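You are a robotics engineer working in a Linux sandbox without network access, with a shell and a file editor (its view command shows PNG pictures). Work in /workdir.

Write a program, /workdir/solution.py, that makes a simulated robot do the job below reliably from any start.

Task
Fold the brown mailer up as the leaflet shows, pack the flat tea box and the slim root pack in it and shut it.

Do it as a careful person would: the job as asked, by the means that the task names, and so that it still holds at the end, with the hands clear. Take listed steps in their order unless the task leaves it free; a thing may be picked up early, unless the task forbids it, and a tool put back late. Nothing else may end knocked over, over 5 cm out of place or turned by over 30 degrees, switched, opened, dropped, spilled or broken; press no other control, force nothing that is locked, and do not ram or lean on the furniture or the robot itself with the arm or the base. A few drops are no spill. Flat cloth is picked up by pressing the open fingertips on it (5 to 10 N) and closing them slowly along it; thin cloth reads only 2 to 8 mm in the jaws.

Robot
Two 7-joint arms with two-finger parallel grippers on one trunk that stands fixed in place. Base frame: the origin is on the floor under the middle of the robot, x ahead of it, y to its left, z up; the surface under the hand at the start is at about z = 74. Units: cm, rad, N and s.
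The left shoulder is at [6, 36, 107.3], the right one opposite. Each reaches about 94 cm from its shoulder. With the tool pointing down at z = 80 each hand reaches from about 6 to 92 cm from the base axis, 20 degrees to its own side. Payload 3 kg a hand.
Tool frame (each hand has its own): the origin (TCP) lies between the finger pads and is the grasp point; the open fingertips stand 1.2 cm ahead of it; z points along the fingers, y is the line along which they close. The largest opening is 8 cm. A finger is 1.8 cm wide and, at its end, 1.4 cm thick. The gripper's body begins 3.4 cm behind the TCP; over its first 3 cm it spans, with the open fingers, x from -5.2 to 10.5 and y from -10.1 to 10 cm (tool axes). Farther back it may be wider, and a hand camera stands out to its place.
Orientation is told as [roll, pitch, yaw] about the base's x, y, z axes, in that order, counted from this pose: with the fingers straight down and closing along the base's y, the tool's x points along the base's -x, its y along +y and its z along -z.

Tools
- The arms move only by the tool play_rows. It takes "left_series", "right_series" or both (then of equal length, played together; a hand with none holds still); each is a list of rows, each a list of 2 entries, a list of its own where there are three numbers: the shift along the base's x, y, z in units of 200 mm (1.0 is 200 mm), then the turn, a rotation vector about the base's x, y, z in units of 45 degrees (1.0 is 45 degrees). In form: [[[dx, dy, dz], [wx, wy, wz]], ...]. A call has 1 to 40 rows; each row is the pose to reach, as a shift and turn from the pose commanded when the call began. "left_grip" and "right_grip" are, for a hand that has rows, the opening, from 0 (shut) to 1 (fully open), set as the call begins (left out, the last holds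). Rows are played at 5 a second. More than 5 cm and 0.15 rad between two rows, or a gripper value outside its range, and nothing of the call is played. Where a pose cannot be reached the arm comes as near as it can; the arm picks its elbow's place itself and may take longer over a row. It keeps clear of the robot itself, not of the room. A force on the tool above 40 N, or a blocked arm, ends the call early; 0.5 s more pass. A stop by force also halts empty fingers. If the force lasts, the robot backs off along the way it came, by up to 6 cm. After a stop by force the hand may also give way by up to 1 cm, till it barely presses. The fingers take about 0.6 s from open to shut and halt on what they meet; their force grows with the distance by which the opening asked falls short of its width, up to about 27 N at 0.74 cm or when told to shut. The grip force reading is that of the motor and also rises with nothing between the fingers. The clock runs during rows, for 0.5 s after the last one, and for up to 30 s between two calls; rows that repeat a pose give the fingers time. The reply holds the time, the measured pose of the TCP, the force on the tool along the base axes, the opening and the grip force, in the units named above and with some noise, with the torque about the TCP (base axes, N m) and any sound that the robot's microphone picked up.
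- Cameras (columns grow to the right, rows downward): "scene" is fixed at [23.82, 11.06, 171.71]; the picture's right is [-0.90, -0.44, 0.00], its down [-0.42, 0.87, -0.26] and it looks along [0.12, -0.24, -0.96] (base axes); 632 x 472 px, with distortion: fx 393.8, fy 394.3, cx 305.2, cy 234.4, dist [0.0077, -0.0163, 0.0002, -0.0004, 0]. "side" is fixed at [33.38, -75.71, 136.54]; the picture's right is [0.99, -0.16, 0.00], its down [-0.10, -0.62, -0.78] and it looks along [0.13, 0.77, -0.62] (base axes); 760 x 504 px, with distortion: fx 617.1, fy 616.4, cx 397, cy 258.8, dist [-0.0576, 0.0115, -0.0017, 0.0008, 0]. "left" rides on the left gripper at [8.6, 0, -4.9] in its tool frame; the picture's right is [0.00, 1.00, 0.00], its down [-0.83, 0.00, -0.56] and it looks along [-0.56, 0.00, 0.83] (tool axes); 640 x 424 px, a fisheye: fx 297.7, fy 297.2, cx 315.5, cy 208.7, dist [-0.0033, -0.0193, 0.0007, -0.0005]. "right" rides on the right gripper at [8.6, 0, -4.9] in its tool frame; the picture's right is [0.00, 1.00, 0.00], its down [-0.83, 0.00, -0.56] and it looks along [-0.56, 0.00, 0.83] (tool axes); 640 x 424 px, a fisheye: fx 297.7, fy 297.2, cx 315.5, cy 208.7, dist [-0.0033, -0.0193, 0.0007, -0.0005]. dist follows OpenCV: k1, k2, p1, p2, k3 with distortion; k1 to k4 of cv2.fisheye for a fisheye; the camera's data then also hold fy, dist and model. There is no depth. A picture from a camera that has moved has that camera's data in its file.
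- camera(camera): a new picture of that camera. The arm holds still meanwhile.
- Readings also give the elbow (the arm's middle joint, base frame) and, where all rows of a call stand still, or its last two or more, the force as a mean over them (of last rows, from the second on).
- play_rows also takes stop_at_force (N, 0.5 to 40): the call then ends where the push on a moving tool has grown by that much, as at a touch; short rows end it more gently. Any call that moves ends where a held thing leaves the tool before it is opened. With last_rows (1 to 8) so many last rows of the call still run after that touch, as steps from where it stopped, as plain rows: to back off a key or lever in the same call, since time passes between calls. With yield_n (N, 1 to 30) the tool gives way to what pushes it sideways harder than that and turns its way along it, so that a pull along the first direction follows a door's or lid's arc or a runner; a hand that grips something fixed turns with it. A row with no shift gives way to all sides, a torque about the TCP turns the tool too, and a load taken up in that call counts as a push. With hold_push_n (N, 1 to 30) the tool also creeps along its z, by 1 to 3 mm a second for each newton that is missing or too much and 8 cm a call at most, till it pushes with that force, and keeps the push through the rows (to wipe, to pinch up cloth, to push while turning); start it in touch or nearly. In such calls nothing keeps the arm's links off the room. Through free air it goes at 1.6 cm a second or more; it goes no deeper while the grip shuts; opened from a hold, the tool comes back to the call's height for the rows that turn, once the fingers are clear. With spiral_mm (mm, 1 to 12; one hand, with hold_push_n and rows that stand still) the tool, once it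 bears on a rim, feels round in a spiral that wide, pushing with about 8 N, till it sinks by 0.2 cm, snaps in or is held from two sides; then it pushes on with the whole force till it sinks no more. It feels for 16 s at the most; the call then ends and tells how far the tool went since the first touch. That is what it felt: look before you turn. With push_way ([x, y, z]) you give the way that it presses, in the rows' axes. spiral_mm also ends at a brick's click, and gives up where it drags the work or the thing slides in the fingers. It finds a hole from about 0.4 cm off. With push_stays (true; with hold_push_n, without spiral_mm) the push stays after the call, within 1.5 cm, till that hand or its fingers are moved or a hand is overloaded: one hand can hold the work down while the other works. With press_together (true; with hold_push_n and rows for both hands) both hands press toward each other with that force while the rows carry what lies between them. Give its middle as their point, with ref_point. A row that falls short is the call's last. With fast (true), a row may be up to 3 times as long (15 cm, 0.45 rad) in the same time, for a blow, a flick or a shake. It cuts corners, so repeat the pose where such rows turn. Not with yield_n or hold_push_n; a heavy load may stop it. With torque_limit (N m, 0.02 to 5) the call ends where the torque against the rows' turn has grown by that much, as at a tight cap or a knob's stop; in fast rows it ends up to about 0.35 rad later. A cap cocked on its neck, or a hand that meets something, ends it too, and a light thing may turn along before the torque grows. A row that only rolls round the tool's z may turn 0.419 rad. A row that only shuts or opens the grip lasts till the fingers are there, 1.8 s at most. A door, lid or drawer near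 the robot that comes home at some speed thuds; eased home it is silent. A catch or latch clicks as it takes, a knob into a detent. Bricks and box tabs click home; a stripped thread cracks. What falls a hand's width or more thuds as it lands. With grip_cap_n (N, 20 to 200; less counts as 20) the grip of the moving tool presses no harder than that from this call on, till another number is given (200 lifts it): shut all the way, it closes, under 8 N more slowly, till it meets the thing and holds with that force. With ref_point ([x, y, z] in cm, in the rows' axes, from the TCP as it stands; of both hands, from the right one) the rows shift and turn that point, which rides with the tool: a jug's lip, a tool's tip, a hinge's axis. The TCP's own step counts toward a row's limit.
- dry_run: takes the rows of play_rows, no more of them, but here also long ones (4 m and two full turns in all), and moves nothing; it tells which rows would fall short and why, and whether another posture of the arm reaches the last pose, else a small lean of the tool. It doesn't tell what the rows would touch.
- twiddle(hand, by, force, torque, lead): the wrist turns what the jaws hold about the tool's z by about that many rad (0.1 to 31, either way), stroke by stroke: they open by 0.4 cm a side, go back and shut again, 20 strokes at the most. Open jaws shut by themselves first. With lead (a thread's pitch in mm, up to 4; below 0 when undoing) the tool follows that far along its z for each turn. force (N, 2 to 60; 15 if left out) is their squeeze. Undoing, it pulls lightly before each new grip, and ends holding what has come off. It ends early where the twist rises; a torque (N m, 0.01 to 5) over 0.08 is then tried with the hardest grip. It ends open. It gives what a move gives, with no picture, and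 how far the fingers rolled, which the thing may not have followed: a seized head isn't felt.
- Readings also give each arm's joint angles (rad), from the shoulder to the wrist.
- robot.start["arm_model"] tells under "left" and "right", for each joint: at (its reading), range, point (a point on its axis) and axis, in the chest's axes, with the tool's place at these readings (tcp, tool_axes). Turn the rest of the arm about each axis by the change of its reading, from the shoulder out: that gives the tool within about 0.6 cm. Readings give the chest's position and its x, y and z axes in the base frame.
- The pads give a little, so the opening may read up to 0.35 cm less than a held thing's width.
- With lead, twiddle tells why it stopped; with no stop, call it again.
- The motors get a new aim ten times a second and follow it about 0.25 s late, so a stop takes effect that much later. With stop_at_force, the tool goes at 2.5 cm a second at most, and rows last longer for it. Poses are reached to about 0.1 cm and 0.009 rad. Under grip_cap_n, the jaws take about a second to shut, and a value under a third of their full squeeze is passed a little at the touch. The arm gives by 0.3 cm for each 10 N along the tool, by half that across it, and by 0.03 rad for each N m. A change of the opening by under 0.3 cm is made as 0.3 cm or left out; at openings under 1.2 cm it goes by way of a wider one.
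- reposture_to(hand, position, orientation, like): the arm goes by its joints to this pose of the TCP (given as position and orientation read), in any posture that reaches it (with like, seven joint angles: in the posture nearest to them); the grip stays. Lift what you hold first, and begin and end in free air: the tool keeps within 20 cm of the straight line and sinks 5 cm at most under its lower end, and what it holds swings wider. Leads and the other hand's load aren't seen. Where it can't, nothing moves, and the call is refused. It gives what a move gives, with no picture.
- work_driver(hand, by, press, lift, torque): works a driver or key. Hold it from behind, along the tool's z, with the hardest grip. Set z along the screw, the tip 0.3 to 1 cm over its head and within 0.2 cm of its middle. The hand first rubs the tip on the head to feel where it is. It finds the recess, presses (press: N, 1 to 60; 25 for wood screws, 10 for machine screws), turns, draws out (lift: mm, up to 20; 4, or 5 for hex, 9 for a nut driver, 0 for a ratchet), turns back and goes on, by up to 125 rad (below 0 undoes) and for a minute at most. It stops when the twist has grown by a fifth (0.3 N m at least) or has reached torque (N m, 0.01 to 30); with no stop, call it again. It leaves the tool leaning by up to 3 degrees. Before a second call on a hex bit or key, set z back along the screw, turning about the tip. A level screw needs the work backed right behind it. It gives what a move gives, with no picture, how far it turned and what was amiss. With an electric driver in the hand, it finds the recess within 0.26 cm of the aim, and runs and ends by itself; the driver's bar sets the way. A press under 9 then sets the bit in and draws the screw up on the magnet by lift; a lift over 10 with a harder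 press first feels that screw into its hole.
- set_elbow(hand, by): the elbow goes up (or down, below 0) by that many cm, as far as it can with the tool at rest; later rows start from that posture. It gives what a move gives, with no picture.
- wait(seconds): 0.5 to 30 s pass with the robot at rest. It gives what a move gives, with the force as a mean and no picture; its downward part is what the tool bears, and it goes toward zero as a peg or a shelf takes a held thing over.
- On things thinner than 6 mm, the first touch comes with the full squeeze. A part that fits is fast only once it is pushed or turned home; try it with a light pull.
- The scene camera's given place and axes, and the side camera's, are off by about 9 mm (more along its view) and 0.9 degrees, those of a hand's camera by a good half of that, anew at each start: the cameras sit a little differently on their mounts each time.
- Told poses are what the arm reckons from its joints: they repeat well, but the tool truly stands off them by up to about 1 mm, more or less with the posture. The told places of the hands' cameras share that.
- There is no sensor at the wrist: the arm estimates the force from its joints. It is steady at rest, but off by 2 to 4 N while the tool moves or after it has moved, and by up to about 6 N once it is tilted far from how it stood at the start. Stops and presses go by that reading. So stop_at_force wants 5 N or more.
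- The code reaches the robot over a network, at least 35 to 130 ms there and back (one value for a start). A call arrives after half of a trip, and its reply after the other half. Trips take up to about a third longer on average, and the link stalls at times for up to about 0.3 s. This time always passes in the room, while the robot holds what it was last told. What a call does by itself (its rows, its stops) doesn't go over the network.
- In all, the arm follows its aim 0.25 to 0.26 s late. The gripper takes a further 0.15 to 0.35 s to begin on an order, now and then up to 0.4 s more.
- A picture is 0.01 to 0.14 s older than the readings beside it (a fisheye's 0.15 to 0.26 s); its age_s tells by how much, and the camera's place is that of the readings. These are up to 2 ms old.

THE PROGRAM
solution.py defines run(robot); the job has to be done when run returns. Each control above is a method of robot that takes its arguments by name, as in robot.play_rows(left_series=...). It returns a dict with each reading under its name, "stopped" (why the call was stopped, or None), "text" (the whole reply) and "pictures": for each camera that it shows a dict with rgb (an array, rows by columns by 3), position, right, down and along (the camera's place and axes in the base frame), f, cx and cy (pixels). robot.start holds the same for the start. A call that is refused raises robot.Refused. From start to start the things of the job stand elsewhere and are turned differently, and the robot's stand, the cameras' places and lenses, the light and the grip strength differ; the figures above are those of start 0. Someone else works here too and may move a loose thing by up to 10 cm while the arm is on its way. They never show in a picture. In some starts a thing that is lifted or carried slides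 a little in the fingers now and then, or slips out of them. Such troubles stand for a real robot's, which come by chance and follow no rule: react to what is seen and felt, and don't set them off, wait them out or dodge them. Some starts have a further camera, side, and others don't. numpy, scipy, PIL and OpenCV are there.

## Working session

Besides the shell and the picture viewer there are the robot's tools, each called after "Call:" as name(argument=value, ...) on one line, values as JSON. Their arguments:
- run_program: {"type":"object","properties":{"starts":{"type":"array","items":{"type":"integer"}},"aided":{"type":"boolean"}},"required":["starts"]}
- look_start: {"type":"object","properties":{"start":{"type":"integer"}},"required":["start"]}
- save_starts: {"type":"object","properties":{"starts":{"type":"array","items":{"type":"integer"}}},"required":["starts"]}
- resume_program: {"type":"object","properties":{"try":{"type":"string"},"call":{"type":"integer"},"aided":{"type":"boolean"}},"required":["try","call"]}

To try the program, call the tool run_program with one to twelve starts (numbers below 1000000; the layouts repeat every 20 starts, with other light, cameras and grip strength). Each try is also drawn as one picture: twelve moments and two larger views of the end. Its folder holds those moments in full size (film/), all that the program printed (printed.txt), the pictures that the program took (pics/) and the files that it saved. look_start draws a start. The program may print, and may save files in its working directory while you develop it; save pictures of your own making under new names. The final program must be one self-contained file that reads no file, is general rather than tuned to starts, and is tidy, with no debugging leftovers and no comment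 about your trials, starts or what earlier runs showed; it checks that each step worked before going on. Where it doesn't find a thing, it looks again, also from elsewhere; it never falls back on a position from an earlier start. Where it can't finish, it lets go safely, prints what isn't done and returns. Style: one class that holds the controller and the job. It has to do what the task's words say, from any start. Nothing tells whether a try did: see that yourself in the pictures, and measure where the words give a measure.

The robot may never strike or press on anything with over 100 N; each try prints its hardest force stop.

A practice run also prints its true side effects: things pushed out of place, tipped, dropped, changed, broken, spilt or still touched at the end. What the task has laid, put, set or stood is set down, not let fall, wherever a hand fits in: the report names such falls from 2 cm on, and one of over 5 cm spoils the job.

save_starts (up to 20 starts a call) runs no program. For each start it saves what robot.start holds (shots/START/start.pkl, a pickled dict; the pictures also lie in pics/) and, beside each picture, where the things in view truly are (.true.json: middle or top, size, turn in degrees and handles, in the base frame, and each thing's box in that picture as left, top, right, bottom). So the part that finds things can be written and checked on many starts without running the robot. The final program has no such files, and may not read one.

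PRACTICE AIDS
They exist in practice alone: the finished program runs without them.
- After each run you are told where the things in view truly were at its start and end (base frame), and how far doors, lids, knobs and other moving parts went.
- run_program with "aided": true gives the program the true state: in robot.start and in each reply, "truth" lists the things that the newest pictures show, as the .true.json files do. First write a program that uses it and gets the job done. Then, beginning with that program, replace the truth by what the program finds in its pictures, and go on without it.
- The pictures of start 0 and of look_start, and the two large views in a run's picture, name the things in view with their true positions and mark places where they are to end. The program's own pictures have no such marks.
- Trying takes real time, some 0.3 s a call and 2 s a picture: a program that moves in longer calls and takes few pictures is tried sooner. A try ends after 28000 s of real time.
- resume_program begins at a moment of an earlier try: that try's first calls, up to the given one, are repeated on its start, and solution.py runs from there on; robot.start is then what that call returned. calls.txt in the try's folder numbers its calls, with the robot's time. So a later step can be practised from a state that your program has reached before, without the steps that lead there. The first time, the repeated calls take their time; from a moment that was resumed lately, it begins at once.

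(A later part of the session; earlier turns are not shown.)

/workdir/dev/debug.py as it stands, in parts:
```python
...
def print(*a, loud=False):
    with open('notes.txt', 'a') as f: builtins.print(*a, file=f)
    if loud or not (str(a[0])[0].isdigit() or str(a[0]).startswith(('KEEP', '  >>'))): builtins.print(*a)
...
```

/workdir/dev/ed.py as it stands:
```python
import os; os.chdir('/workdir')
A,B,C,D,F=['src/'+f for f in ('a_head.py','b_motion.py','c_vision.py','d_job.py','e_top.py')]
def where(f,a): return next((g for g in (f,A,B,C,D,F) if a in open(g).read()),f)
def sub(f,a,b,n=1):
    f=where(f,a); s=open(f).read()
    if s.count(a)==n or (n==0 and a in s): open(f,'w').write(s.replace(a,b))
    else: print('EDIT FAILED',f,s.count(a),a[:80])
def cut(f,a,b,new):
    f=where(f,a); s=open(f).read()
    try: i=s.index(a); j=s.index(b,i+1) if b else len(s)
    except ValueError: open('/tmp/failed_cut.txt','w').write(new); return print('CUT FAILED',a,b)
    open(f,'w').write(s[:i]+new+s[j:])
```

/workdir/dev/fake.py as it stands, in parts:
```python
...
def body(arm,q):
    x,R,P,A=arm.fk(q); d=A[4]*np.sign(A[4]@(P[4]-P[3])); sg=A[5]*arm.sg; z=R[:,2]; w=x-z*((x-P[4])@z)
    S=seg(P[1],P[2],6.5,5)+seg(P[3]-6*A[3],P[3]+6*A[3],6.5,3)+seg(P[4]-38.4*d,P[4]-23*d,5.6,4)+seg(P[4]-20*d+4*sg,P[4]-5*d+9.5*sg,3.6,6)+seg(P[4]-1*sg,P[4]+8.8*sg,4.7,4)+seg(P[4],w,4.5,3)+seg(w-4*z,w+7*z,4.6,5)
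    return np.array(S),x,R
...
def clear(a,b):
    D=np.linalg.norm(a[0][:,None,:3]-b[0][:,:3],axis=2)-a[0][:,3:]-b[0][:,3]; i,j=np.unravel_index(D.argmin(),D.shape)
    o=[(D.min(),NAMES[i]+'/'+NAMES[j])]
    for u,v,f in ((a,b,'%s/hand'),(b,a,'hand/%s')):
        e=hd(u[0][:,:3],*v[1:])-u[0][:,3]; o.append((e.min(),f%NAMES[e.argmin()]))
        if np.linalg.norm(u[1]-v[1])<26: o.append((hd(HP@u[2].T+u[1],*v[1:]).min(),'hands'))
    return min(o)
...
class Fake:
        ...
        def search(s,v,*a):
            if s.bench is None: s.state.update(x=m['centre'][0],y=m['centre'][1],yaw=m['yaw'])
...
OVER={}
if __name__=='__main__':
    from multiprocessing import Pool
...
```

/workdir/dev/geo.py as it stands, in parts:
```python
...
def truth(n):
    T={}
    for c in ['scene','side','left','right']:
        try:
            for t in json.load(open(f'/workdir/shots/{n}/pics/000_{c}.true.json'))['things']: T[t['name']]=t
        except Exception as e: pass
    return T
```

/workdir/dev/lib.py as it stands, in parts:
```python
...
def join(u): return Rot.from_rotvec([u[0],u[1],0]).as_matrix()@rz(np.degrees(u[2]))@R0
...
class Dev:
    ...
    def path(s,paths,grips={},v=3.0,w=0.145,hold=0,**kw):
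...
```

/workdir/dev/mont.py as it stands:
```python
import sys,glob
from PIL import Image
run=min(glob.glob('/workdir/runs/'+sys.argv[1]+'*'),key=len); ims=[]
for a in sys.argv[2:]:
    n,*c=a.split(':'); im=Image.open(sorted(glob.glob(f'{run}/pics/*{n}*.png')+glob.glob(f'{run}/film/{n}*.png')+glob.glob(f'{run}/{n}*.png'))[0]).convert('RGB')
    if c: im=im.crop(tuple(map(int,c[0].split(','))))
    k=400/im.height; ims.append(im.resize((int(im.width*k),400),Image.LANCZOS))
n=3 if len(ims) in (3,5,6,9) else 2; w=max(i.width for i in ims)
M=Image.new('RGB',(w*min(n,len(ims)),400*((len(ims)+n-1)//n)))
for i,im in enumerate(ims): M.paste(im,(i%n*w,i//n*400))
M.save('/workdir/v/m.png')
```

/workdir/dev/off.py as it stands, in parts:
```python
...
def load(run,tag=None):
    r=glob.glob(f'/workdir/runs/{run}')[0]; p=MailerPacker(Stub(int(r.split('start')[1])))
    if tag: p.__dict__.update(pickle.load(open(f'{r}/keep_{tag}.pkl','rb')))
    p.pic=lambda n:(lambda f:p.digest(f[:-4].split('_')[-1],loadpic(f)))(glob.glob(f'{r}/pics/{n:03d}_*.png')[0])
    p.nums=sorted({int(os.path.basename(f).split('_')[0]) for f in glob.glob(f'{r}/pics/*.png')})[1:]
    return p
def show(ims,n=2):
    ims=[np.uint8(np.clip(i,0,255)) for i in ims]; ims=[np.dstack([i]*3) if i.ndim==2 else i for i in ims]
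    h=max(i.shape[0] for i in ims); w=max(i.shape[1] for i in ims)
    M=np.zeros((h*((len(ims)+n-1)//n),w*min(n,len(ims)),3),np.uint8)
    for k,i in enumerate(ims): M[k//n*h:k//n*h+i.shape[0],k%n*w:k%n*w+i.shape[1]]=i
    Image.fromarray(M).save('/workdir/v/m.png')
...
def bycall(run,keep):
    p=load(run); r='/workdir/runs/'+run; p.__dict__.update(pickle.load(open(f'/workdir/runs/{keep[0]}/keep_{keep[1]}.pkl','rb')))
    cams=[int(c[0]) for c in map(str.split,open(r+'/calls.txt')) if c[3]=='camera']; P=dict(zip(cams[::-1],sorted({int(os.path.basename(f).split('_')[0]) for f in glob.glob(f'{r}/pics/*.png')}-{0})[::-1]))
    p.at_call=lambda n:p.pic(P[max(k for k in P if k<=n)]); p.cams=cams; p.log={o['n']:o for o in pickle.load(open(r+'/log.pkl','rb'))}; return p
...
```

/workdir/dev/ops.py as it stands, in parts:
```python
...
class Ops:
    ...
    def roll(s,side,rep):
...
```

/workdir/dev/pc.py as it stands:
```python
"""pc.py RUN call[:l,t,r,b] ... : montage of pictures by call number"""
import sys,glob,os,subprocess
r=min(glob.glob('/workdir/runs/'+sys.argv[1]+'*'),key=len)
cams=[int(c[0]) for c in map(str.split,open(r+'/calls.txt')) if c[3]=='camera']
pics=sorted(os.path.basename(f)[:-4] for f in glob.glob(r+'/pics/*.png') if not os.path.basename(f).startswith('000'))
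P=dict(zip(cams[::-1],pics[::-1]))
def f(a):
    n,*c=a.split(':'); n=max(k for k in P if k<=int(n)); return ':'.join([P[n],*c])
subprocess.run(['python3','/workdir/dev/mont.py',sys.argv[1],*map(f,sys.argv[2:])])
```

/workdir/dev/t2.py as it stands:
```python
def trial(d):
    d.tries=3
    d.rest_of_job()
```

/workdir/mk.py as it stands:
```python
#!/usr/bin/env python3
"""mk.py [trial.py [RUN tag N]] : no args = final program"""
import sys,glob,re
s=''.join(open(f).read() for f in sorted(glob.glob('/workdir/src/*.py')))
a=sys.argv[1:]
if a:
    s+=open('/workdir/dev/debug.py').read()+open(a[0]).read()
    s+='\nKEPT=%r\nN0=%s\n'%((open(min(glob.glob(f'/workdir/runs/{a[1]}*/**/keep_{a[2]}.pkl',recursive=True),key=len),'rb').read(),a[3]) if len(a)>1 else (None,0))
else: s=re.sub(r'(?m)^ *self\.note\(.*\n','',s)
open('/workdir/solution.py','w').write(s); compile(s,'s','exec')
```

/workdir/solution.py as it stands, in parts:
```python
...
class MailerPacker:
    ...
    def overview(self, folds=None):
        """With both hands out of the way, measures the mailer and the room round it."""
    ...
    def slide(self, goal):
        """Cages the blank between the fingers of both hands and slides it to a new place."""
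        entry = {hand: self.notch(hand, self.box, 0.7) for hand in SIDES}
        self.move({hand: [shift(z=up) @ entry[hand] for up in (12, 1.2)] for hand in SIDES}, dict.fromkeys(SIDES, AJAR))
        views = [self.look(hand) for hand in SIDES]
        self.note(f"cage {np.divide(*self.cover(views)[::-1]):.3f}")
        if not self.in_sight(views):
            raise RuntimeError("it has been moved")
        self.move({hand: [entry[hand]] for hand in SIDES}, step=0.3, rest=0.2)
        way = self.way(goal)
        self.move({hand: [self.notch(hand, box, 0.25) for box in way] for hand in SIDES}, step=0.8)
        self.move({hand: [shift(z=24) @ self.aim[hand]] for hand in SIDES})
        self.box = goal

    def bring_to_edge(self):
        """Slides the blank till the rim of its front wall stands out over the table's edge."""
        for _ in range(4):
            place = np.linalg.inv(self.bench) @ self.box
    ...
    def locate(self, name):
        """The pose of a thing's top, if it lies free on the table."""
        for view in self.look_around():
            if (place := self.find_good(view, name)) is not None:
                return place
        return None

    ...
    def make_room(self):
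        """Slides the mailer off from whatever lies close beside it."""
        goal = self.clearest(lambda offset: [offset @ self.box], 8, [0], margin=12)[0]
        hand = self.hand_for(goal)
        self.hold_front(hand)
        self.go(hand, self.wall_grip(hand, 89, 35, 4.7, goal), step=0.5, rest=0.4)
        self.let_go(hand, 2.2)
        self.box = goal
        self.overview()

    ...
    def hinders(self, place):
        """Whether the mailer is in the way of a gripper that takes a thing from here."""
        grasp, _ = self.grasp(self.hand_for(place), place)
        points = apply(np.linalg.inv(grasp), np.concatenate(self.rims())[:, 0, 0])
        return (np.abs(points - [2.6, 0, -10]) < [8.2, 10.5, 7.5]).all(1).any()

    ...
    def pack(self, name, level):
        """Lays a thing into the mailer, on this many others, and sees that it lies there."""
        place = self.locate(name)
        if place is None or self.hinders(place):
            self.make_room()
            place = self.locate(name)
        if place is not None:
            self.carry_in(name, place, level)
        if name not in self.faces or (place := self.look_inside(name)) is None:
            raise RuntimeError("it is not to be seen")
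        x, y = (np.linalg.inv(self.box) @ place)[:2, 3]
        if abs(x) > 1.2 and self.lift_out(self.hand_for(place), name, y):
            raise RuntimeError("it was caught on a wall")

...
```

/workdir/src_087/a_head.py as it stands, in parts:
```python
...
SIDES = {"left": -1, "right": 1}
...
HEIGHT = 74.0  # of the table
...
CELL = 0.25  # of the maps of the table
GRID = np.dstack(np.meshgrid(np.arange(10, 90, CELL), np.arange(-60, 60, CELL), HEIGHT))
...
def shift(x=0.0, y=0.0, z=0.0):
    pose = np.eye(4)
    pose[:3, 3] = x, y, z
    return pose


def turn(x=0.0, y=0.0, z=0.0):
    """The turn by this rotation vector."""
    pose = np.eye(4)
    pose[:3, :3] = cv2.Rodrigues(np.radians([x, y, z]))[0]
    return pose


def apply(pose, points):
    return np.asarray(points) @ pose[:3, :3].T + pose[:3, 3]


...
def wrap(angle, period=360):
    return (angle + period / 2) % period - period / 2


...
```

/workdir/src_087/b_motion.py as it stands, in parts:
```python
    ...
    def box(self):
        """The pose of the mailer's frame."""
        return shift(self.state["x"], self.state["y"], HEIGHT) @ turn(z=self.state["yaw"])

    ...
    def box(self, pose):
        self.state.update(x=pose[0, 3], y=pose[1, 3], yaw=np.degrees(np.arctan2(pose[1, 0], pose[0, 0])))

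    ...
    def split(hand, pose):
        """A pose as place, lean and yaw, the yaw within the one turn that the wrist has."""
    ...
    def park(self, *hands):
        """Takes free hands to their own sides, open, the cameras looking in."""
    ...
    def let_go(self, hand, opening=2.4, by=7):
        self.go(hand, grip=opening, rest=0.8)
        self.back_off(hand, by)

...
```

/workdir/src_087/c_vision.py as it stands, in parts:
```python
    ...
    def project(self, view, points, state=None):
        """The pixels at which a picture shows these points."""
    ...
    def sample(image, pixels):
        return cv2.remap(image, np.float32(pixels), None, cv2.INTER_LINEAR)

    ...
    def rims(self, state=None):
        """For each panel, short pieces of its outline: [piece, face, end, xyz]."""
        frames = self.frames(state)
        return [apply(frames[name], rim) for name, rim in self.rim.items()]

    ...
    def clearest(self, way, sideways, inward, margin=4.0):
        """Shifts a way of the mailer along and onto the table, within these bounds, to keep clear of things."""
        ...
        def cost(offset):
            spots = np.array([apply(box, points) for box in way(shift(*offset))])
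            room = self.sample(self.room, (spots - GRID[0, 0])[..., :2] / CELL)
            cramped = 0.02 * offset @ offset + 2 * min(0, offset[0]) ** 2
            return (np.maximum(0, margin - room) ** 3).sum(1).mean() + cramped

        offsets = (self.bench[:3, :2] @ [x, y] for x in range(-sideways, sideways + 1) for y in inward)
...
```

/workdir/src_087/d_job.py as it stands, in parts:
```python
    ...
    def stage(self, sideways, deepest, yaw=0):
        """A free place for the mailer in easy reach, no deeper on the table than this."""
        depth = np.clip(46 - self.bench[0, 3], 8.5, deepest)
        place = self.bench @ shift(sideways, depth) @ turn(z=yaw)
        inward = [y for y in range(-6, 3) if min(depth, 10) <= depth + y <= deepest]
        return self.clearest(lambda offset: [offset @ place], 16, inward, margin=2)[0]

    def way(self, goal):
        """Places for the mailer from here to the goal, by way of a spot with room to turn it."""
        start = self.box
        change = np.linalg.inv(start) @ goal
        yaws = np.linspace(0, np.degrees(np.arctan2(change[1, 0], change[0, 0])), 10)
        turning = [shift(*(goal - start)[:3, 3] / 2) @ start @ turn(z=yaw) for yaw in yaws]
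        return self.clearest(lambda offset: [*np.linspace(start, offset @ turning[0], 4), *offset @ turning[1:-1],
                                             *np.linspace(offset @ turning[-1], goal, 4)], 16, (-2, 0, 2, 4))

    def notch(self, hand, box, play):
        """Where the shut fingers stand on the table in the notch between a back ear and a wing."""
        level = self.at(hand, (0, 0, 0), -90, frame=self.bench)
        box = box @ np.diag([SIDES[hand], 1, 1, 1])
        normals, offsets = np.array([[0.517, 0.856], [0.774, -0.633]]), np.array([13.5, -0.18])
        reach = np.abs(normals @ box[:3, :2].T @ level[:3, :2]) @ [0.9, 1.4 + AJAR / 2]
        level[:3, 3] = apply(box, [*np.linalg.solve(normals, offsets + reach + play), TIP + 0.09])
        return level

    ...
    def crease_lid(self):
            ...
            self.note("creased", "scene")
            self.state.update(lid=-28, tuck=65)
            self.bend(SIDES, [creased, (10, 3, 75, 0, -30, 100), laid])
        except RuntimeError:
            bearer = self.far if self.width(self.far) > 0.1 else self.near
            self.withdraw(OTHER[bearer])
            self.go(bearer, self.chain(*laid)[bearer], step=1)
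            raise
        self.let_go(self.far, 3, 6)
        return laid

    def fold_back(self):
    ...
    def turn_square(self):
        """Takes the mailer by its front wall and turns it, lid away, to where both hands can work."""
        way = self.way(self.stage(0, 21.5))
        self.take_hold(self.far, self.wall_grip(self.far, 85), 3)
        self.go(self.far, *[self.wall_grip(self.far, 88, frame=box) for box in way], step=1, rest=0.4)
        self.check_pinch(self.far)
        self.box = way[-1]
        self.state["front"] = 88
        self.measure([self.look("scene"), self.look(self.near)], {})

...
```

View /workdir/runs/087_start35/film.png

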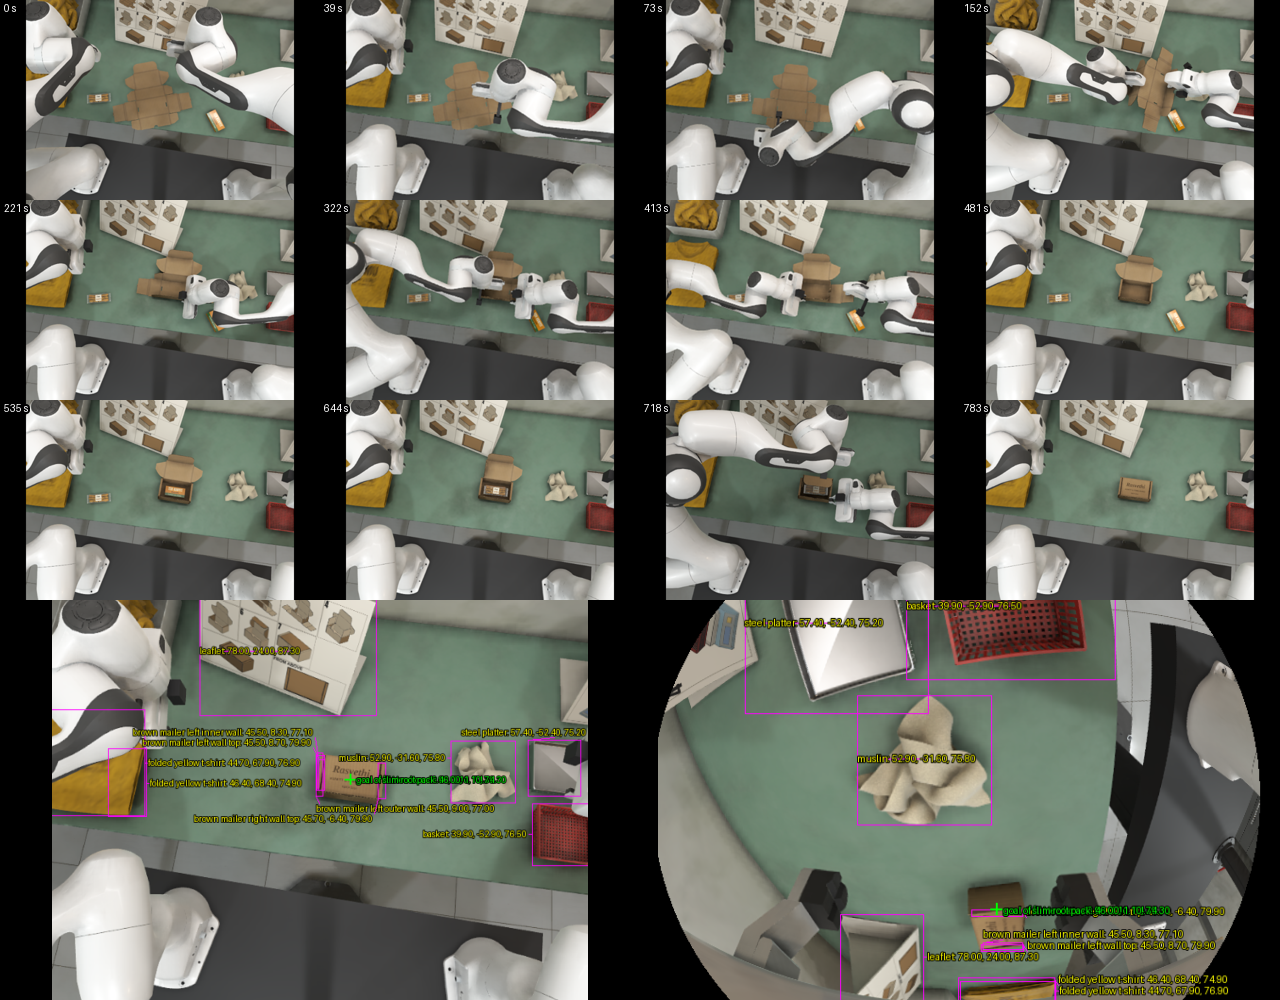

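```bash
cd /workdir && dev/nt 087_start35 'KEEP 1' 3; cat > dev/lf2.py <<'EOF'
exec(open('/workdir/dev/off.py').read())
# gap between the swung blank and the leaflet
for r in sorted(glob.glob('/workdir/runs/08[2567]*')):
    run=os.path.basename(r); n=int(run.split('start')[1]); lf=truth(n%20).get('leaflet')
    if not lf: print(run,'?'); continue
    p=load(run,'1'); p.state.setdefault('tipped',0.); L=np.linalg.inv(shift(*lf['centre'])@turn(z=lf['yaw'])@turn(x=-28))
    sign=SIDES[p.near]; b0=p.box; across=p.stage(-8*sign,20,-84*sign-np.degrees(np.arcsin(p.bench[0,0])))
    pts=apply(np.linalg.inv(b0),np.concatenate(p.rims())[:,0,0]); g=np.array([2.5*SIDES[p.far],-5.5,0])
    y0=p.state['yaw']; y1=np.degrees(np.arctan2(across[1,0],across[0,0])); o=[]
    for s in np.linspace(0,1,21):
        B=shift(*(1-s)*apply(b0,g)+s*apply(across,g))@turn(z=y0+s*wrap(y1-y0))@shift(*-g)@shift(0,-4.66,14)@turn(x=-18)@shift(y=4.66)
        q=apply(L@B,pts); d=np.abs(q-[0,10,0])-[20,10,14.5]; o.append((d.max(1).min(),s))
    print(run,p.near,np.round(min(o),1),b0[:2,3],across[:2,3],p.bench[0,3].round(1),np.round((np.linalg.inv(p.bench)@[*lf['centre'],1])[1],1))
EOF
python3 dev/lf2.py; python3 dev/pc.py 087_start35 64 71
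```

```text
KEEP 1 64 113.9
72 offer tilt16 f51
77 creased e(-0.00,-0.91,0.0) tilt35 f88 b-6 l-95 t126
84 press -0.62 f79 b7 l-10 t90 Fr(-1,-5,18)
082_start0 ?
082_start2 right [15.8  0.2] [ 44.97 -13.29] [47.31  5.41] 36.4 54.0
082_start5 ?
082_start8 ?
085_start4 right [9.2 0.5] [34.44 -7.28] [46.85  5.43] 26.1 50.9
086_start26 left [10.   0.4] [31.77  4.17] [42.97 -7.39] 22.7 53.4
086_start29 left [9.6 1. ] [32.7  2.8] [ 42.15 -10.02] 23.1 54.8
086_start30 ?
086_start31 ?
086_start33 ?
086_start37 right [12.3  0.4] [35.28  0.93] [45.37  9.42] 26.0 55.3
087_start23 ?
087_start27 left [8.9 1. ] [33.31  3.79] [43.07  3.27] 24.1 50.0
087_start32 right [13.   0.2] [ 43.4  -11.56] [46.95 -1.09] 35.8 52.7
087_start34 right [9.5 1. ] [34.05 -4.94] [43.83 -5.98] 24.8 49.0
087_start35 left [7.1 1. ] [34.2  11.12] [45.59 -8.4 ] 25.3 51.8
087_start36 right [10.1  1. ] [36.53 -2.11] [46.8   5.78] 27.4 54.2
087_start38 ?
087_start39 ?
```

View /workdir/v/m.png

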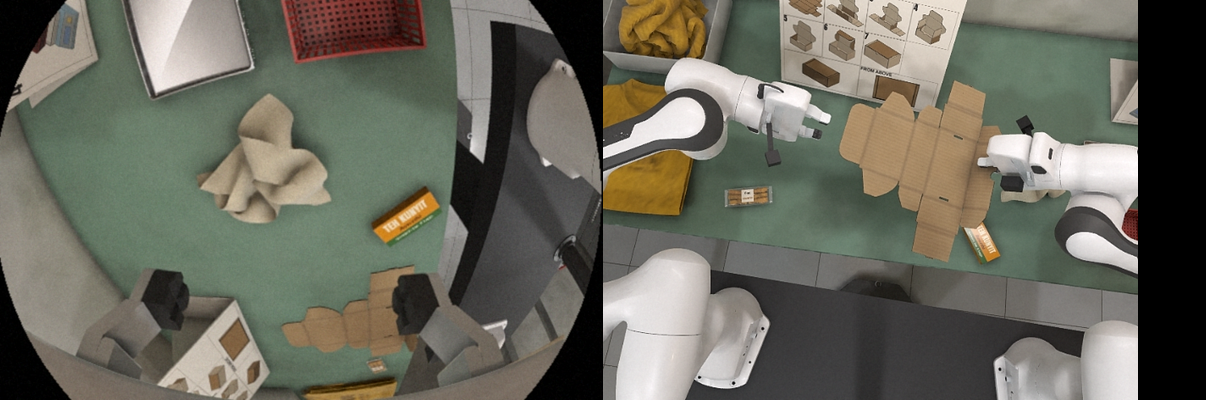

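```bash
cd /workdir && ls runs/087_start35/film | tr '\n' ' '; sed -n 69,78p runs/087_start35/calls.txt | cut -c1-40 | tr '\n' ';'; cat > /tmp/lf3.py <<'EOF'
exec(open('/workdir/dev/off.py').read())
p=bycall('087_start35',('087_start35','1')); ims=[]
for n in (70,76):
    c=max(k for k in p.cams if k<=n+1 and p.at_call(k)['camera']=='scene'); v=p.at_call(c); im=np.array(v['rgb']).copy(); print(c)
    F=shift(76.7,15.1,87.3)@turn(z=-95)@turn(x=-28)
    cv2.polylines(im,[np.int32(p.project(v,apply(F,[[-20,0,-14.5],[20,0,-14.5],[20,0,14.5],[-20,0,14.5]])))],True,(255,0,0),1)
    ims.append(cv2.resize(im[:300,150:500],None,fx=1.7,fy=1.7))
show(ims)
EOF
python3 /tmp/lf3.py
```

```text
00_0s.png 01_39s.png 02_73s.png 03_152s.png 04_221s.png 05_322s.png 06_413s.png 07_481s.png 08_535s.png 09_644s.png 10_718s.png 11_783s.png 69 129.4 s play_rows;70 134.2 s play_rows;71 134.3 s camera;72 134.3 s camera;73 135.9 s play_rows;74 138.5 s play_rows;75 147.3 s play_rows;76 152.2 s play_rows;77 152.3 s camera;78 156.1 s play_rows;71
77
```

View /workdir/v/m.png

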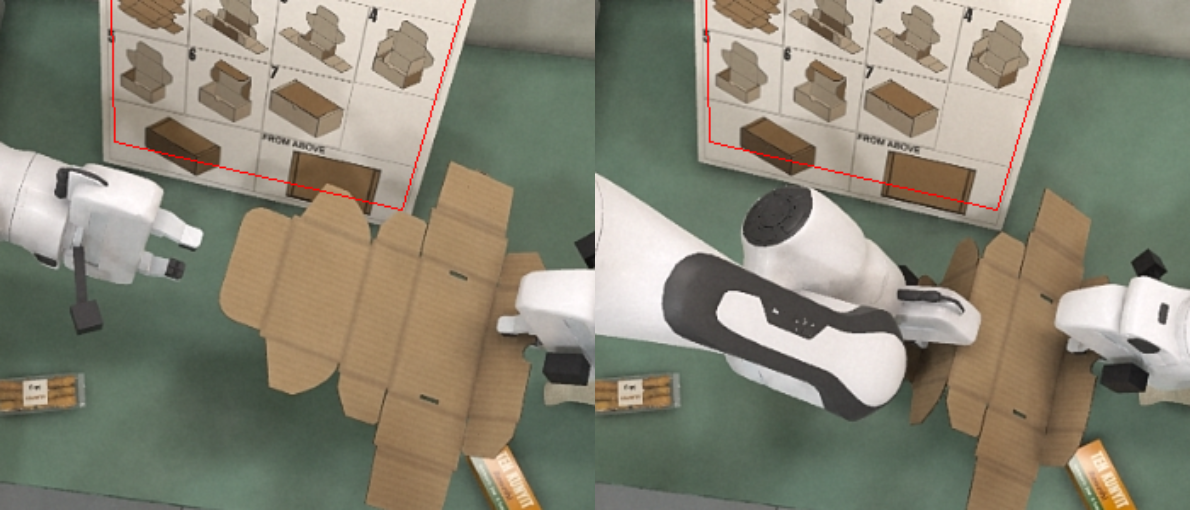

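```bash
cd /workdir && cat > dev/lf4.py <<'EOF'
exec(open('/workdir/dev/off.py').read())
def draw(run,tag='2'):
    p=load(run,tag); p.state.setdefault('tipped',0.)
    way=p.way(p.stage(0,21.5)); P=np.concatenate(p.rims())[:,0,0]; P=apply(np.linalg.inv(p.box),P[P[:,2]<HEIGHT+2.5])
    im=np.dstack([np.where(p.room>0,220,90)]*3).astype(np.uint8); lo=[]
    for i,b in enumerate(way):
        q=(apply(b,P)-GRID[0,0])[:,:2]/CELL; lo.append(p.sample(p.room,q[None]).min())
        for x,y in np.int32(q): im[np.clip(y,0,479),np.clip(x,0,319)]=(255*(i==0),150*(i==len(way)-1),255*(0<i<len(way)-1))
    return im.swapaxes(0,1)[::-1,::-1],np.array(lo),p,way
if __name__=='__main__':
    im,lo,p,way=draw('087_start35'); print(lo.round(1)); print([b[:2,3].round(0).tolist() for b in (way[0],way[3],way[-1])])
    q=bycall('087_start35',('087_start35','2')); sc=[c for c in q.cams if 92<c<108 and q.at_call(c)['camera']=='scene']; print(sc)
    show([cv2.resize(im[30:290,60:420],None,fx=1.15,fy=1.15)]+[np.array(q.at_call(c)['rgb'])[:300,150:560] for c in sc[-2:]],3)
EOF
python3 dev/lf4.py
```

```text
[ 1.3  0.6  1.4  2.5  2.3  2.2  3.1  5.1  8.  10.6  8.5  5.4  2.8  2.7  2.9  3.3]
[[46.0, -8.0], [44.0, 4.0], [46.0, 1.0]]
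[97, 105]
```

View /workdir/v/m.png

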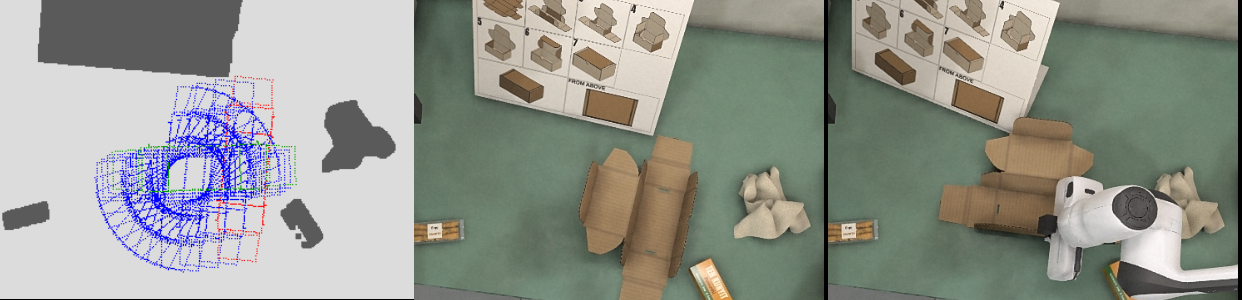

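```bash
cd /workdir; cat > dev/lf5.py <<'EOF'
exec(open('/workdir/dev/off.py').read())
from multiprocessing import Pool
cv2.setNumThreads(1)
def gaps(p,way):
    P=np.concatenate(p.rims())[:,0,0]; P=apply(np.linalg.inv(p.box),P[P[:,2]<HEIGHT+2.5])
    W=[b for a,c in zip(way,way[1:]) for b in np.linspace(a,c,6)] or way
    S=np.array([apply(b,P) for b in W]); R=p.sample(p.room,(S-GRID[0,0])[...,:2]/CELL); deep=apply(np.linalg.inv(p.bench),S)[...,1]>35
    return f"{np.where(deep,R,9).min():4.1f}/{np.where(deep,9,R).min():4.1f}"
def one(r):
    run=os.path.basename(r); K=[load(run,t) for t in ('0','1','2')]
    for p in K: p.state.setdefault('tipped',0.)
    p=K[0]; w=p.way(p.stage((np.linalg.inv(p.bench)@p.box)[0,3],8.5)); s=f"{run[:3]}_{run[9:]:2} slide {gaps(p,w)} y{w[-1][1,3]:3.0f} d{min((np.linalg.inv(p.bench)@b)[1,3] for b in w):3.0f}"
    p=K[1]; sign=SIDES[p.near]; a=p.stage(-8*sign,20,-84*sign-np.degrees(np.arcsin(p.bench[0,0]))); s+=f" | across {gaps(p,[a])} {a[0,3]:3.0f} {a[1,3]*sign:3.0f}"
    p=K[2]; p.box=a; w=p.way(p.stage(0,21.5)); m=w[len(w)//2]; s+=f" | turn {gaps(p,w)} via {m[0,3]:3.0f} {m[1,3]*sign:3.0f} to {w[-1][0,3]:3.0f} {w[-1][1,3]*sign:3.0f}"
    if len(sys.argv)>1:
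        e=load(run,'10'); reg=(apply(np.linalg.inv(p.bench),GRID)[...,1]>35)&(np.abs(GRID[...,1]-p.state['y'])<30)&(np.abs(K[1].room)<.3)&(apply(np.linalg.inv(p.bench),GRID)[...,1]<48)
        s+=f" | leaf {np.percentile(np.abs(e.room[reg]),90):.1f}"
    return s
print('\n'.join(Pool(2).map(one,sorted(glob.glob('/workdir/runs/08[2567]*')))))
EOF
python3 dev/lf5.py 1
```

```text
082_0  slide  7.8/ 3.5 y -7 d  8 | across  6.2/ 8.5  45   7 | turn  3.4/ 2.1 via  47  -4 to  46  -2 | leaf 0.2
082_2  slide  9.0/ 1.6 y-13 d  8 | across  9.0/ 1.9  47   5 | turn  9.0/ 2.1 via  49  -9 to  47  -7 | leaf 0.5
082_5  slide  6.0/ 3.8 y -9 d  8 | across  9.0/ 1.8  49   7 | turn  9.0/ 1.8 via  48  -6 to  47  -3 | leaf 0.3
082_8  slide  5.8/ 1.7 y -1 d  8 | across  9.0/ 7.5  46   9 | turn  4.3/ 2.3 via  50  -1 to  46  -0 | leaf 0.3
085_4  slide  1.4/ 1.7 y -7 d  8 | across  5.8/ 4.5  47   5 | turn  2.3/ 2.3 via  46  -8 to  46  -8 | leaf 0.3
086_26 slide  1.3/ 2.0 y  4 d  8 | across  4.7/ 7.9  43   7 | turn  2.1/ 1.9 via  43  -3 to  44  -2 | leaf 0.3
086_29 slide  4.9/ 1.7 y  3 d  9 | across  1.9/ 7.2  42  10 | turn  1.9/ 2.2 via  42  -1 to  45   1 | leaf 0.3
086_30 slide  3.4/ 2.2 y  9 d  8 | across  9.0/ 2.1  46   6 | turn  6.1/ 1.7 via  49 -10 to  47  -8 | leaf 0.2
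086_31 slide  3.5/ 1.0 y-10 d  8 | across  9.0/ 1.9  46   6 | turn  4.1/ 1.7 via  50  -9 to  46  -8 | leaf 0.3
086_33 slide  1.0/ 2.4 y 14 d  8 | across  1.0/ 1.3  45   2 | turn  0.9/ 2.0 via  45 -16 to  47  -2 | leaf 0.5
086_37 slide  7.4/ 1.1 y  1 d  8 | across  6.2/ 9.0  45   9 | turn  4.9/ 3.2 via  46   1 to  46   1 | leaf 0.2
087_23 slide  2.5/-0.3 y 11 d  9 | across  9.0/ 1.8  47   3 | turn  1.2/ 1.3 via  51 -11 to  47 -11 | leaf 0.2
087_27 slide  1.7/ 4.1 y  4 d  9 | across  1.5/ 1.8  43  -3 | turn  1.5/ 2.3 via  42  -6 to  46  -0 | leaf 2.6
087_32 slide  9.0/ 2.1 y-12 d  8 | across  9.0/ 1.9  47  -1 | turn  9.0/ 1.9 via  45 -12 to  46  -1 | leaf 0.3
087_34 slide  0.9/ 3.1 y -5 d  8 | across  1.4/ 2.8  44  -6 | turn  1.5/ 2.9 via  43  -8 to  46   0 | leaf 2.1
087_35 slide  7.0/ 3.1 y 11 d  8 | across  1.5/ 3.9  46   8 | turn  0.3/ 2.7 via  44  -4 to  46  -1 | leaf 9.6
087_36 slide  7.2/ 4.5 y -2 d  8 | across  2.9/ 7.2  47   6 | turn  2.9/ 4.3 via  46   2 to  46  -2 | leaf 0.5
087_38 slide  1.4/ 1.7 y  0 d  8 | across  5.4/ 7.5  42   8 | turn  4.2/ 2.1 via  43  -2 to  44  -1 | leaf 0.3
087_39 slide  3.0/ 1.9 y-10 d  8 | across  9.0/ 5.1  46   8 | turn  9.0/ 2.0 via  46  -5 to  47  -3 | leaf 0.4
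```

```bash
cd /workdir && cat > dev/lf6.py <<'EOF'
exec(open('/workdir/dev/off.py').read())
for run in sys.argv[1:]:
    run=os.path.basename(run)
    K=[load(run,str(t)) for t in range(11)]; p=K[2]; D=apply(np.linalg.inv(p.bench),GRID)[...,1]
    reg=(D>35)&(D<48)&(np.abs(GRID[...,1]-p.state['y'])<30)&(np.abs(K[0].room)<.3)
    print(run,[round(float(np.percentile(np.abs(e.room[reg]),90)),1) for e in K], 'depth',D[reg&(np.abs(GRID[...,1])<22)].min(initial=99).round(1), 'box',[round((np.linalg.inv(p.bench)@e.box)[1,3],1).item() for e in K[2:5]])
EOF
python3 dev/lf6.py 087_start27 087_start34 087_start35 086_start29 086_start33 085_start4 087_start36
```

```text
087_start27 [0.2, 0.2, 0.2, 2.4, 2.1, 2.4, 2.4, 2.4, 2.4, 2.6, 2.6] depth 38.2 box [18.7, 21.6, 21.6]
087_start34 [0.2, 0.5, 0.3, 2.1, 2.0, 1.9, 1.9, 1.9, 1.7, 2.1, 2.1] depth 35.2 box [18.9, 21.0, 21.0]
087_start35 [0.2, 0.3, 0.5, 9.6, 9.6, 9.6, 9.7, 9.6, 9.6, 9.6, 9.7] depth 40.0 box [20.2, 19.1, 19.2]
086_start29 [0.2, 0.2, 0.3, 1.4, 1.2, 1.2, 1.3, 1.2, 1.3, 0.3, 0.3] depth 41.5 box [19.8, 21.6, 21.6]
086_start33 [0.2, 0.7, 0.7, 2.1, 1.7, 1.7, 1.7, 1.6, 1.4, 0.6, 0.6] depth 38.8 box [17.9, 19.5, 19.3]
085_start4 [0.2, 1.0, 0.8, 1.2, 1.2, 1.3, 1.4, 1.4, 1.4, 0.9, 1.0] depth 39.9 box [20.2, 21.0, 21.1]
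087_start36 [0.2, 0.2, 0.3, 0.2, 0.2, 0.2, 0.2, 0.2, 0.5, 0.2, 0.2] depth 41.6 box [18.7, 18.6, 18.6]
```

```bash
cd /workdir && cat > /tmp/e.py <<'EOF'
exec(open('/workdir/dev/ed.py').read())
cut(D,"    def way(self, goal):","    def notch(",'''    def way(self, goal, pull=0.0):
        """Places for the mailer, first pulled this much nearer, to the goal by way of a spot with room to turn it."""
        start = shift(*-pull * self.bench[:3, 1]) @ self.box
        change = np.linalg.inv(start) @ goal
        yaws = np.linspace(0, np.degrees(np.arctan2(change[1, 0], change[0, 0])), 10)
        turning = [shift(*(goal - self.box)[:3, 3] / 2) @ start @ turn(z=yaw) for yaw in yaws]
        return self.clearest(lambda offset: [*np.linspace(start, offset @ turning[0], 4), *offset @ turning[1:-1],
                                             *np.linspace(offset @ turning[-1], goal, 4)], 16, np.arange(-2, pull + 5))

''')
sub(D,"way = self.way(self.stage(0, 21.5))","way = self.way(self.stage(0, 21.5), pull=3)")
sub(C,'''            return (np.maximum(0, margin - room) ** 3).sum(1).mean() + cramped
''','''            crowding = np.maximum(0, margin - room) ** 3
            return (crowding.sum(1) + 10 * crowding.max(1)).mean() + cramped
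''')
EOF
python3 /tmp/e.py; sed -i 's/w=p.way(p.stage(0,21.5))/w=p.way(p.stage(0,21.5),3)/' dev/lf5.py; python3 dev/lf5.py
```

```text
082_0  slide  7.8/ 3.5 y -7 d  8 | across  6.2/ 8.5  45   7 | turn  4.4/ 2.1 via  46  -5 to  46  -2
082_2  slide  9.0/ 2.6 y-12 d  8 | across  9.0/ 1.9  47   5 | turn  9.0/ 2.1 via  44 -10 to  47  -7
082_5  slide  6.0/ 3.8 y -9 d  8 | across  9.0/ 1.8  49   7 | turn  9.0/ 1.8 via  45  -6 to  47  -3
082_8  slide  4.8/ 1.7 y -1 d  8 | across  9.0/ 7.5  46   9 | turn  4.3/ 2.3 via  50  -1 to  46  -0
085_4  slide  1.4/ 1.7 y -7 d  8 | across  5.8/ 4.5  47   5 | turn  3.3/ 2.3 via  45  -8 to  46  -8
086_26 slide  1.3/ 2.0 y  4 d  8 | across  4.7/ 7.9  43   7 | turn  3.6/ 1.9 via  41  -5 to  44  -2
086_29 slide  4.9/ 2.7 y  2 d  9 | across  1.9/ 7.2  42  10 | turn  3.4/ 2.2 via  43  -0 to  45   1
086_30 slide  3.4/ 2.2 y  9 d  8 | across  9.0/ 2.1  46   6 | turn  9.0/ 1.7 via  46 -12 to  47  -8
086_31 slide  3.5/ 1.0 y -9 d  8 | across  9.0/ 1.9  46   6 | turn  9.0/ 1.7 via  42  -9 to  46  -9
086_33 slide  1.0/ 2.4 y 14 d  8 | across  1.5/ 4.9  45  -3 | turn  3.4/ 2.0 via  44 -15 to  47  -2
086_37 slide  7.4/ 1.1 y  1 d  8 | across  6.2/ 9.0  45   9 | turn  7.8/ 3.4 via  43   1 to  46   1
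087_23 slide  2.5/-0.3 y 11 d  9 | across  9.0/ 1.8  47   3 | turn  2.2/ 1.3 via  50 -11 to  47 -11
087_27 slide  1.7/ 4.1 y  4 d  9 | across  1.5/ 1.8  43  -3 | turn  3.0/ 2.3 via  41  -5 to  46  -0
087_32 slide  9.0/ 2.1 y-12 d  8 | across  9.0/ 1.9  47  -1 | turn  9.0/ 2.2 via  42 -12 to  46  -1
087_34 slide  0.9/ 3.3 y -5 d  8 | across  1.7/ 2.0  44  -7 | turn  3.4/ 3.3 via  42  -6 to  46   0
087_35 slide  7.0/ 3.1 y 11 d  8 | across  2.5/ 2.9  46   9 | turn  2.9/ 2.5 via  42  -7 to  46  -1
087_36 slide  7.2/ 4.5 y -2 d  8 | across  2.9/ 7.2  47   6 | turn  4.4/ 3.6 via  45   1 to  46  -2
087_38 slide  1.4/ 2.6 y -1 d  9 | across  5.4/ 7.5  42   8 | turn  3.2/ 2.1 via  44  -2 to  44  -1
087_39 slide  3.0/ 2.0 y-10 d  8 | across  9.0/ 5.1  46   8 | turn  9.0/ 2.0 via  44  -7 to  47  -3
```

```bash
cd /workdir && ./mk.py dev/t2.py && cat > dev/gap.py <<'EOF'
import sys,glob,re; sys.path.insert(0,'/workdir/dev')
from fake import *
import builtins
F=Fake(0); out=[]
for r in sorted(glob.glob('/workdir/runs/'+sys.argv[1]+'*')):
    s=open(r+'/notes.txt').read(); L=pickle.load(open(r+'/log.pkl','rb')); K=pickle.load(open(r+'/keep_2.pkl','rb'))
    n=int(re.search(r'(\d+) (driven|trouble)',s)[1]); o=[o for o in L if o['n']<=n][-1]
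    q={h:np.array(o[h+'_joint angles']) for h in SIDES}; c=clear(*[body(F.arm[h],q[h]) for h in (K['near'],K['far'])]); sg=SIDES[K['near']]
    out.append((c[0],f"{r[-11:]} x{K['state']['x']:.0f} y{K['state']['y']*sg:3.0f} yaw{(K['state']['yaw']+90)*sg:.0f} gap {c[0]:.1f} {c[1]:11} elbows {np.round(np.multiply(o[K['near']+'_elbow'],[1,sg,1]))} {np.round(np.multiply(o[K['far']+'_elbow'],[1,sg,1]))}"))
out.sort()
for o in out[:6]+out[-2:]: builtins.print(o[1])
EOF
python3 dev/gap.py '08[2567]'
```

```text
087_start27 x43 y  0 yaw-86 gap 0.1 hand/j6     elbows [ 21. -42. 136.] [ 25.  21. 129.]
086_start26 x43 y  7 yaw-84 gap 2.6 hand/l7     elbows [ 23. -32. 135.] [ 33.  44. 124.]
/082_start8 x46 y  9 yaw-85 gap 2.8 hand/l7     elbows [ 24. -31. 134.] [ 32.  41. 126.]
087_start39 x46 y  7 yaw-84 gap 2.8 hand/l7     elbows [ 24. -32. 134.] [ 32.  41. 126.]
086_start29 x42 y 10 yaw-84 gap 2.9 hand/l7     elbows [ 23. -31. 134.] [ 32.  44. 126.]
086_start30 x46 y  6 yaw-84 gap 2.9 hand/l7     elbows [ 23. -32. 135.] [ 33.  41. 125.]
087_start35 x46 y  8 yaw-85 gap 3.0 hand/l7     elbows [ 24. -31. 134.] [ 32.  43. 125.]
086_start31 x46 y  6 yaw-84 gap 3.0 hand/l7     elbows [ 24. -33. 135.] [ 33.  40. 125.]
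```

```bash
cd /workdir && cat > /tmp/e.py <<'EOF'
exec(open('/workdir/dev/ed.py').read())
sub(D,'''        self.let_go(self.far, 3, 6)
''','''        self.let_go(self.far, 3, 6)
        self.park(self.far)
''')
EOF
python3 /tmp/e.py; dev/nt 087_start32 'KEEP 5' 26 | cut -c1-110; dev/nt 087_start38 'KEEP 4' 8 | cut -c1-100 | tail -5
```

```text
KEEP 5 270 506.1
272 root pack 0.44 76.75 -26.75 78
273 root pack 0.68 56.5 8.5 60
274 root pack 0.50 77.0 -25.75 78
278 root pack 0.68 56.5 9.25 60
282 root pack 0.68 56.0 8.75 60
286 root pack 0.65 56.5 9.25 57
290 root pack 0.50 77.0 -25.75 78
294 root pack 0.47 77.0 -26.25 78
298 root pack 0.46 77.0 -26.5 78
309 measured 2 0.006 89 88 -73 71 0 roo(-14.5,9.6,0.8,-26,t0)
311 root pack 0.64 56.25 8.75 57
312 root pack 0.67 56.5 9.0 57
313 root pack 0.50 77.0 -25.75 78
317 root pack 0.67 56.5 9.0 57
321 root pack 0.75 56.25 8.75 57
323 root pack 0.84 56.75 9.5 60
325 track 0.90 [0.2 0. 0. ]
329 track 0.48 [0.4 0. 0. ] e(0.41,0.22,-3.7) l-71 Lw-3 tea(0.4,0.2,1.1,-3,t0) roo(0.6,-0.1,8.9,-1,t0)
331 low 4.55 e(0.42,0.12,-2.7) roo(0.7,0.0,3.0,-1,t0)
344 measured 2 0.010 90 89 -70 69 0 Lw1 tea(-0.1,-0.1,1.1,0,t0) roo(0.2,-0.0,2.8,2,t0)
344 track 0.74 [-0.2 0. 3.7]
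348 measured 2 0.006 89 89 -70 70 0
KEEP 6 348 667.0
359 wing l-118 Lw162 roo(0.5,-0.1,2.9,1,t0) Fl(-6,3,3)
362 rest l-75 Lw94
371 measured 2 0.006 89 89 -74 70 94 0
 >> 248 491.2 ['stopped in row 9 (right hand): the held thing left the tool
pack the tea box: it has slipped out of the fingers
249 trouble tea(20.2,-0.1,0.8,-30,t0)
256 measured 2 0.002 90 88 -74 73 0
258 tea box 0.87 43.25 -19.5 57
```

```bash
cd /workdir && python3 - <<'EOF'
exec(open('/workdir/dev/off.py').read())
p=bycall('087_start32',('087_start32','5')); b5=p.box; print(b5[:2,3])
def crop(c):
    v=p.at_call(c); x,y=np.int32(p.project(v,[54,5,76])); x=np.clip(x,110,520); y=np.clip(y,90,330); return cv2.resize(np.array(v['rgb'])[y-90:y+90,x-110:x+110],None,fx=1.8,fy=1.8)
show([crop(c) for c in (272,311,321)],3)
print([load('087_start32',str(k)).box[:2,3].round(1).tolist() for k in range(7)])
print([round(float(q.sample(q.room,np.array([[[ (61-10)/CELL,(16+60)/CELL]]]))[0,0]),1) for q in (load('087_start32',str(k)) for k in range(6))])
EOF
```

```text
[45.88 -0.74]
[[45.7, -14.4], [43.4, -11.6], [46.9, -1.1], [45.8, -0.8], [45.8, -0.7], [45.9, -0.7], [45.5, -5.1]]
[-0.5, -0.5, -0.5, -0.5, 3.1, 3.3]
```

View /workdir/v/m.png

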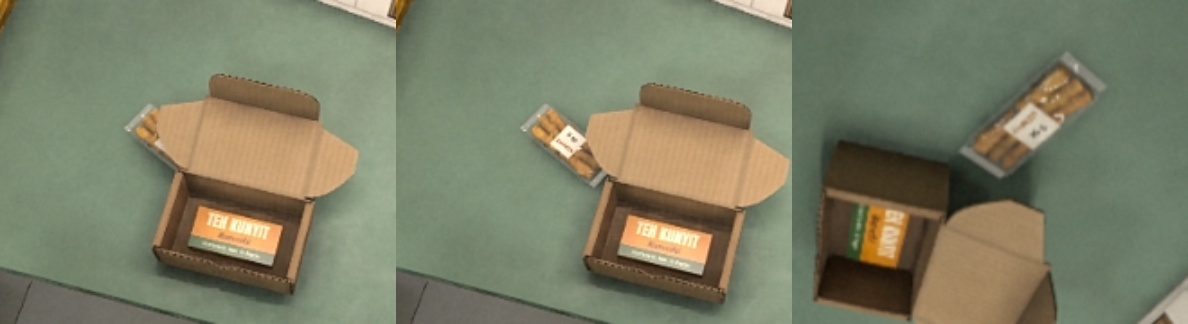

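```bash
cd /workdir && cat > /tmp/e.py <<'EOF'
exec(open('/workdir/dev/ed.py').read())
sub(D,'''        """Slides the mailer off from whatever lies close beside it."""
        goal = self.clearest(lambda offset: [offset @ self.box], 8, [0], margin=12)[0]
''','''        """Slides the mailer off from whatever lies close beside it; False if it is best left where it is."""
        goal = self.clearest(lambda offset: [offset @ self.box], 8, [0], margin=12)[0]
        if np.allclose(goal, self.box):
            return False
''')
sub(D,'''        self.box = goal
        self.overview()

    def grasp(''','''        self.box = goal
        self.overview()
        return True

    def grasp(''')
sub(D,'''        if place is None or self.hinders(place):
            self.make_room()
            place = self.locate(name)
''','''        for _ in range(2):
            if (place is None or self.hinders(place)) and self.make_room():
                place = self.locate(name)
''')
EOF
python3 /tmp/e.py; ./mk.py dev/t2.py && timeout 500 python3 dev/post.py 7 12 13 15 2>&1 | grep -v hull | cut -c1-110 | tail -12; ./mk.py && awk 'length>120 {print FILENAME": "FNR}' solution.py; grep -c note solution.py; cp -r src src_088
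```

```text
time 843.8 calls 308
crease_lid:711 l lim x3 7:-0.00/2 13:-0.00/2 15:-0.00/2
crease_lid:711 r lim x1 12:-0.00/2
raise_lid:1100 l leaf x2 7:1.00/46 15:1.43/46
raise_lid:1101 l leaf x2 7:1.69/46 15:2.12/46
0
```

```bash
cd /workdir && python3 - <<'EOF'
import sys; sys.path.insert(0,'dev')
from geo import truth
print(truth(15)['leaflet'])
EOF
grep -n "leaf" dev/post.py | cut -c1-260; python3 - <<'EOF'
exec(open('/workdir/dev/off.py').read())
p=load('087_start35','1'); ims=[]
F0=shift(76.7,15.1,87.3)@turn(z=-95)
for n in [n for n in p.nums if n<66][-4:]:
    v=p.pic(n)
    if v['camera']=='scene': continue
    im=np.array(v['rgb']).copy()
    for pts,c in (([[-20,-10.3,-13.3],[20,-10.3,-13.3],[20,3.3,13.3],[-20,3.3,13.3]],(255,0,0)),):
        P=np.concatenate([np.linspace(a,b,10) for a,b in zip(pts,np.roll(pts,-1,0))])
        cv2.polylines(im,[np.int32(p.project(v,apply(F0,P)))],True,c,1)
    ims.append(im[120:])
show(ims[-2:])
EOF
```

```text
{'name': 'leaflet', 'centre': [76.7, 15.1, 87.3], 'size': [42.0, 19.3, 26.5], 'yaw': -95.0, 'tilt': 0, 'foot_top_z': [74.0, 100.5], 'box': [345, 72, 629, 357]}
88:    l,T,leaf,n=z; M={}
95:        d=np.linalg.norm(np.maximum(np.abs(apply(leaf,pts))-[20,.3,14.5],0),axis=-1)-r; M[h[0]+' leaf']=d.min(-1),d.argmin(-1)
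103:LIM={'lim':.1,'hull':1.5,'low':3,'leaf':3,'gap':1.5,'hands':.5}
```

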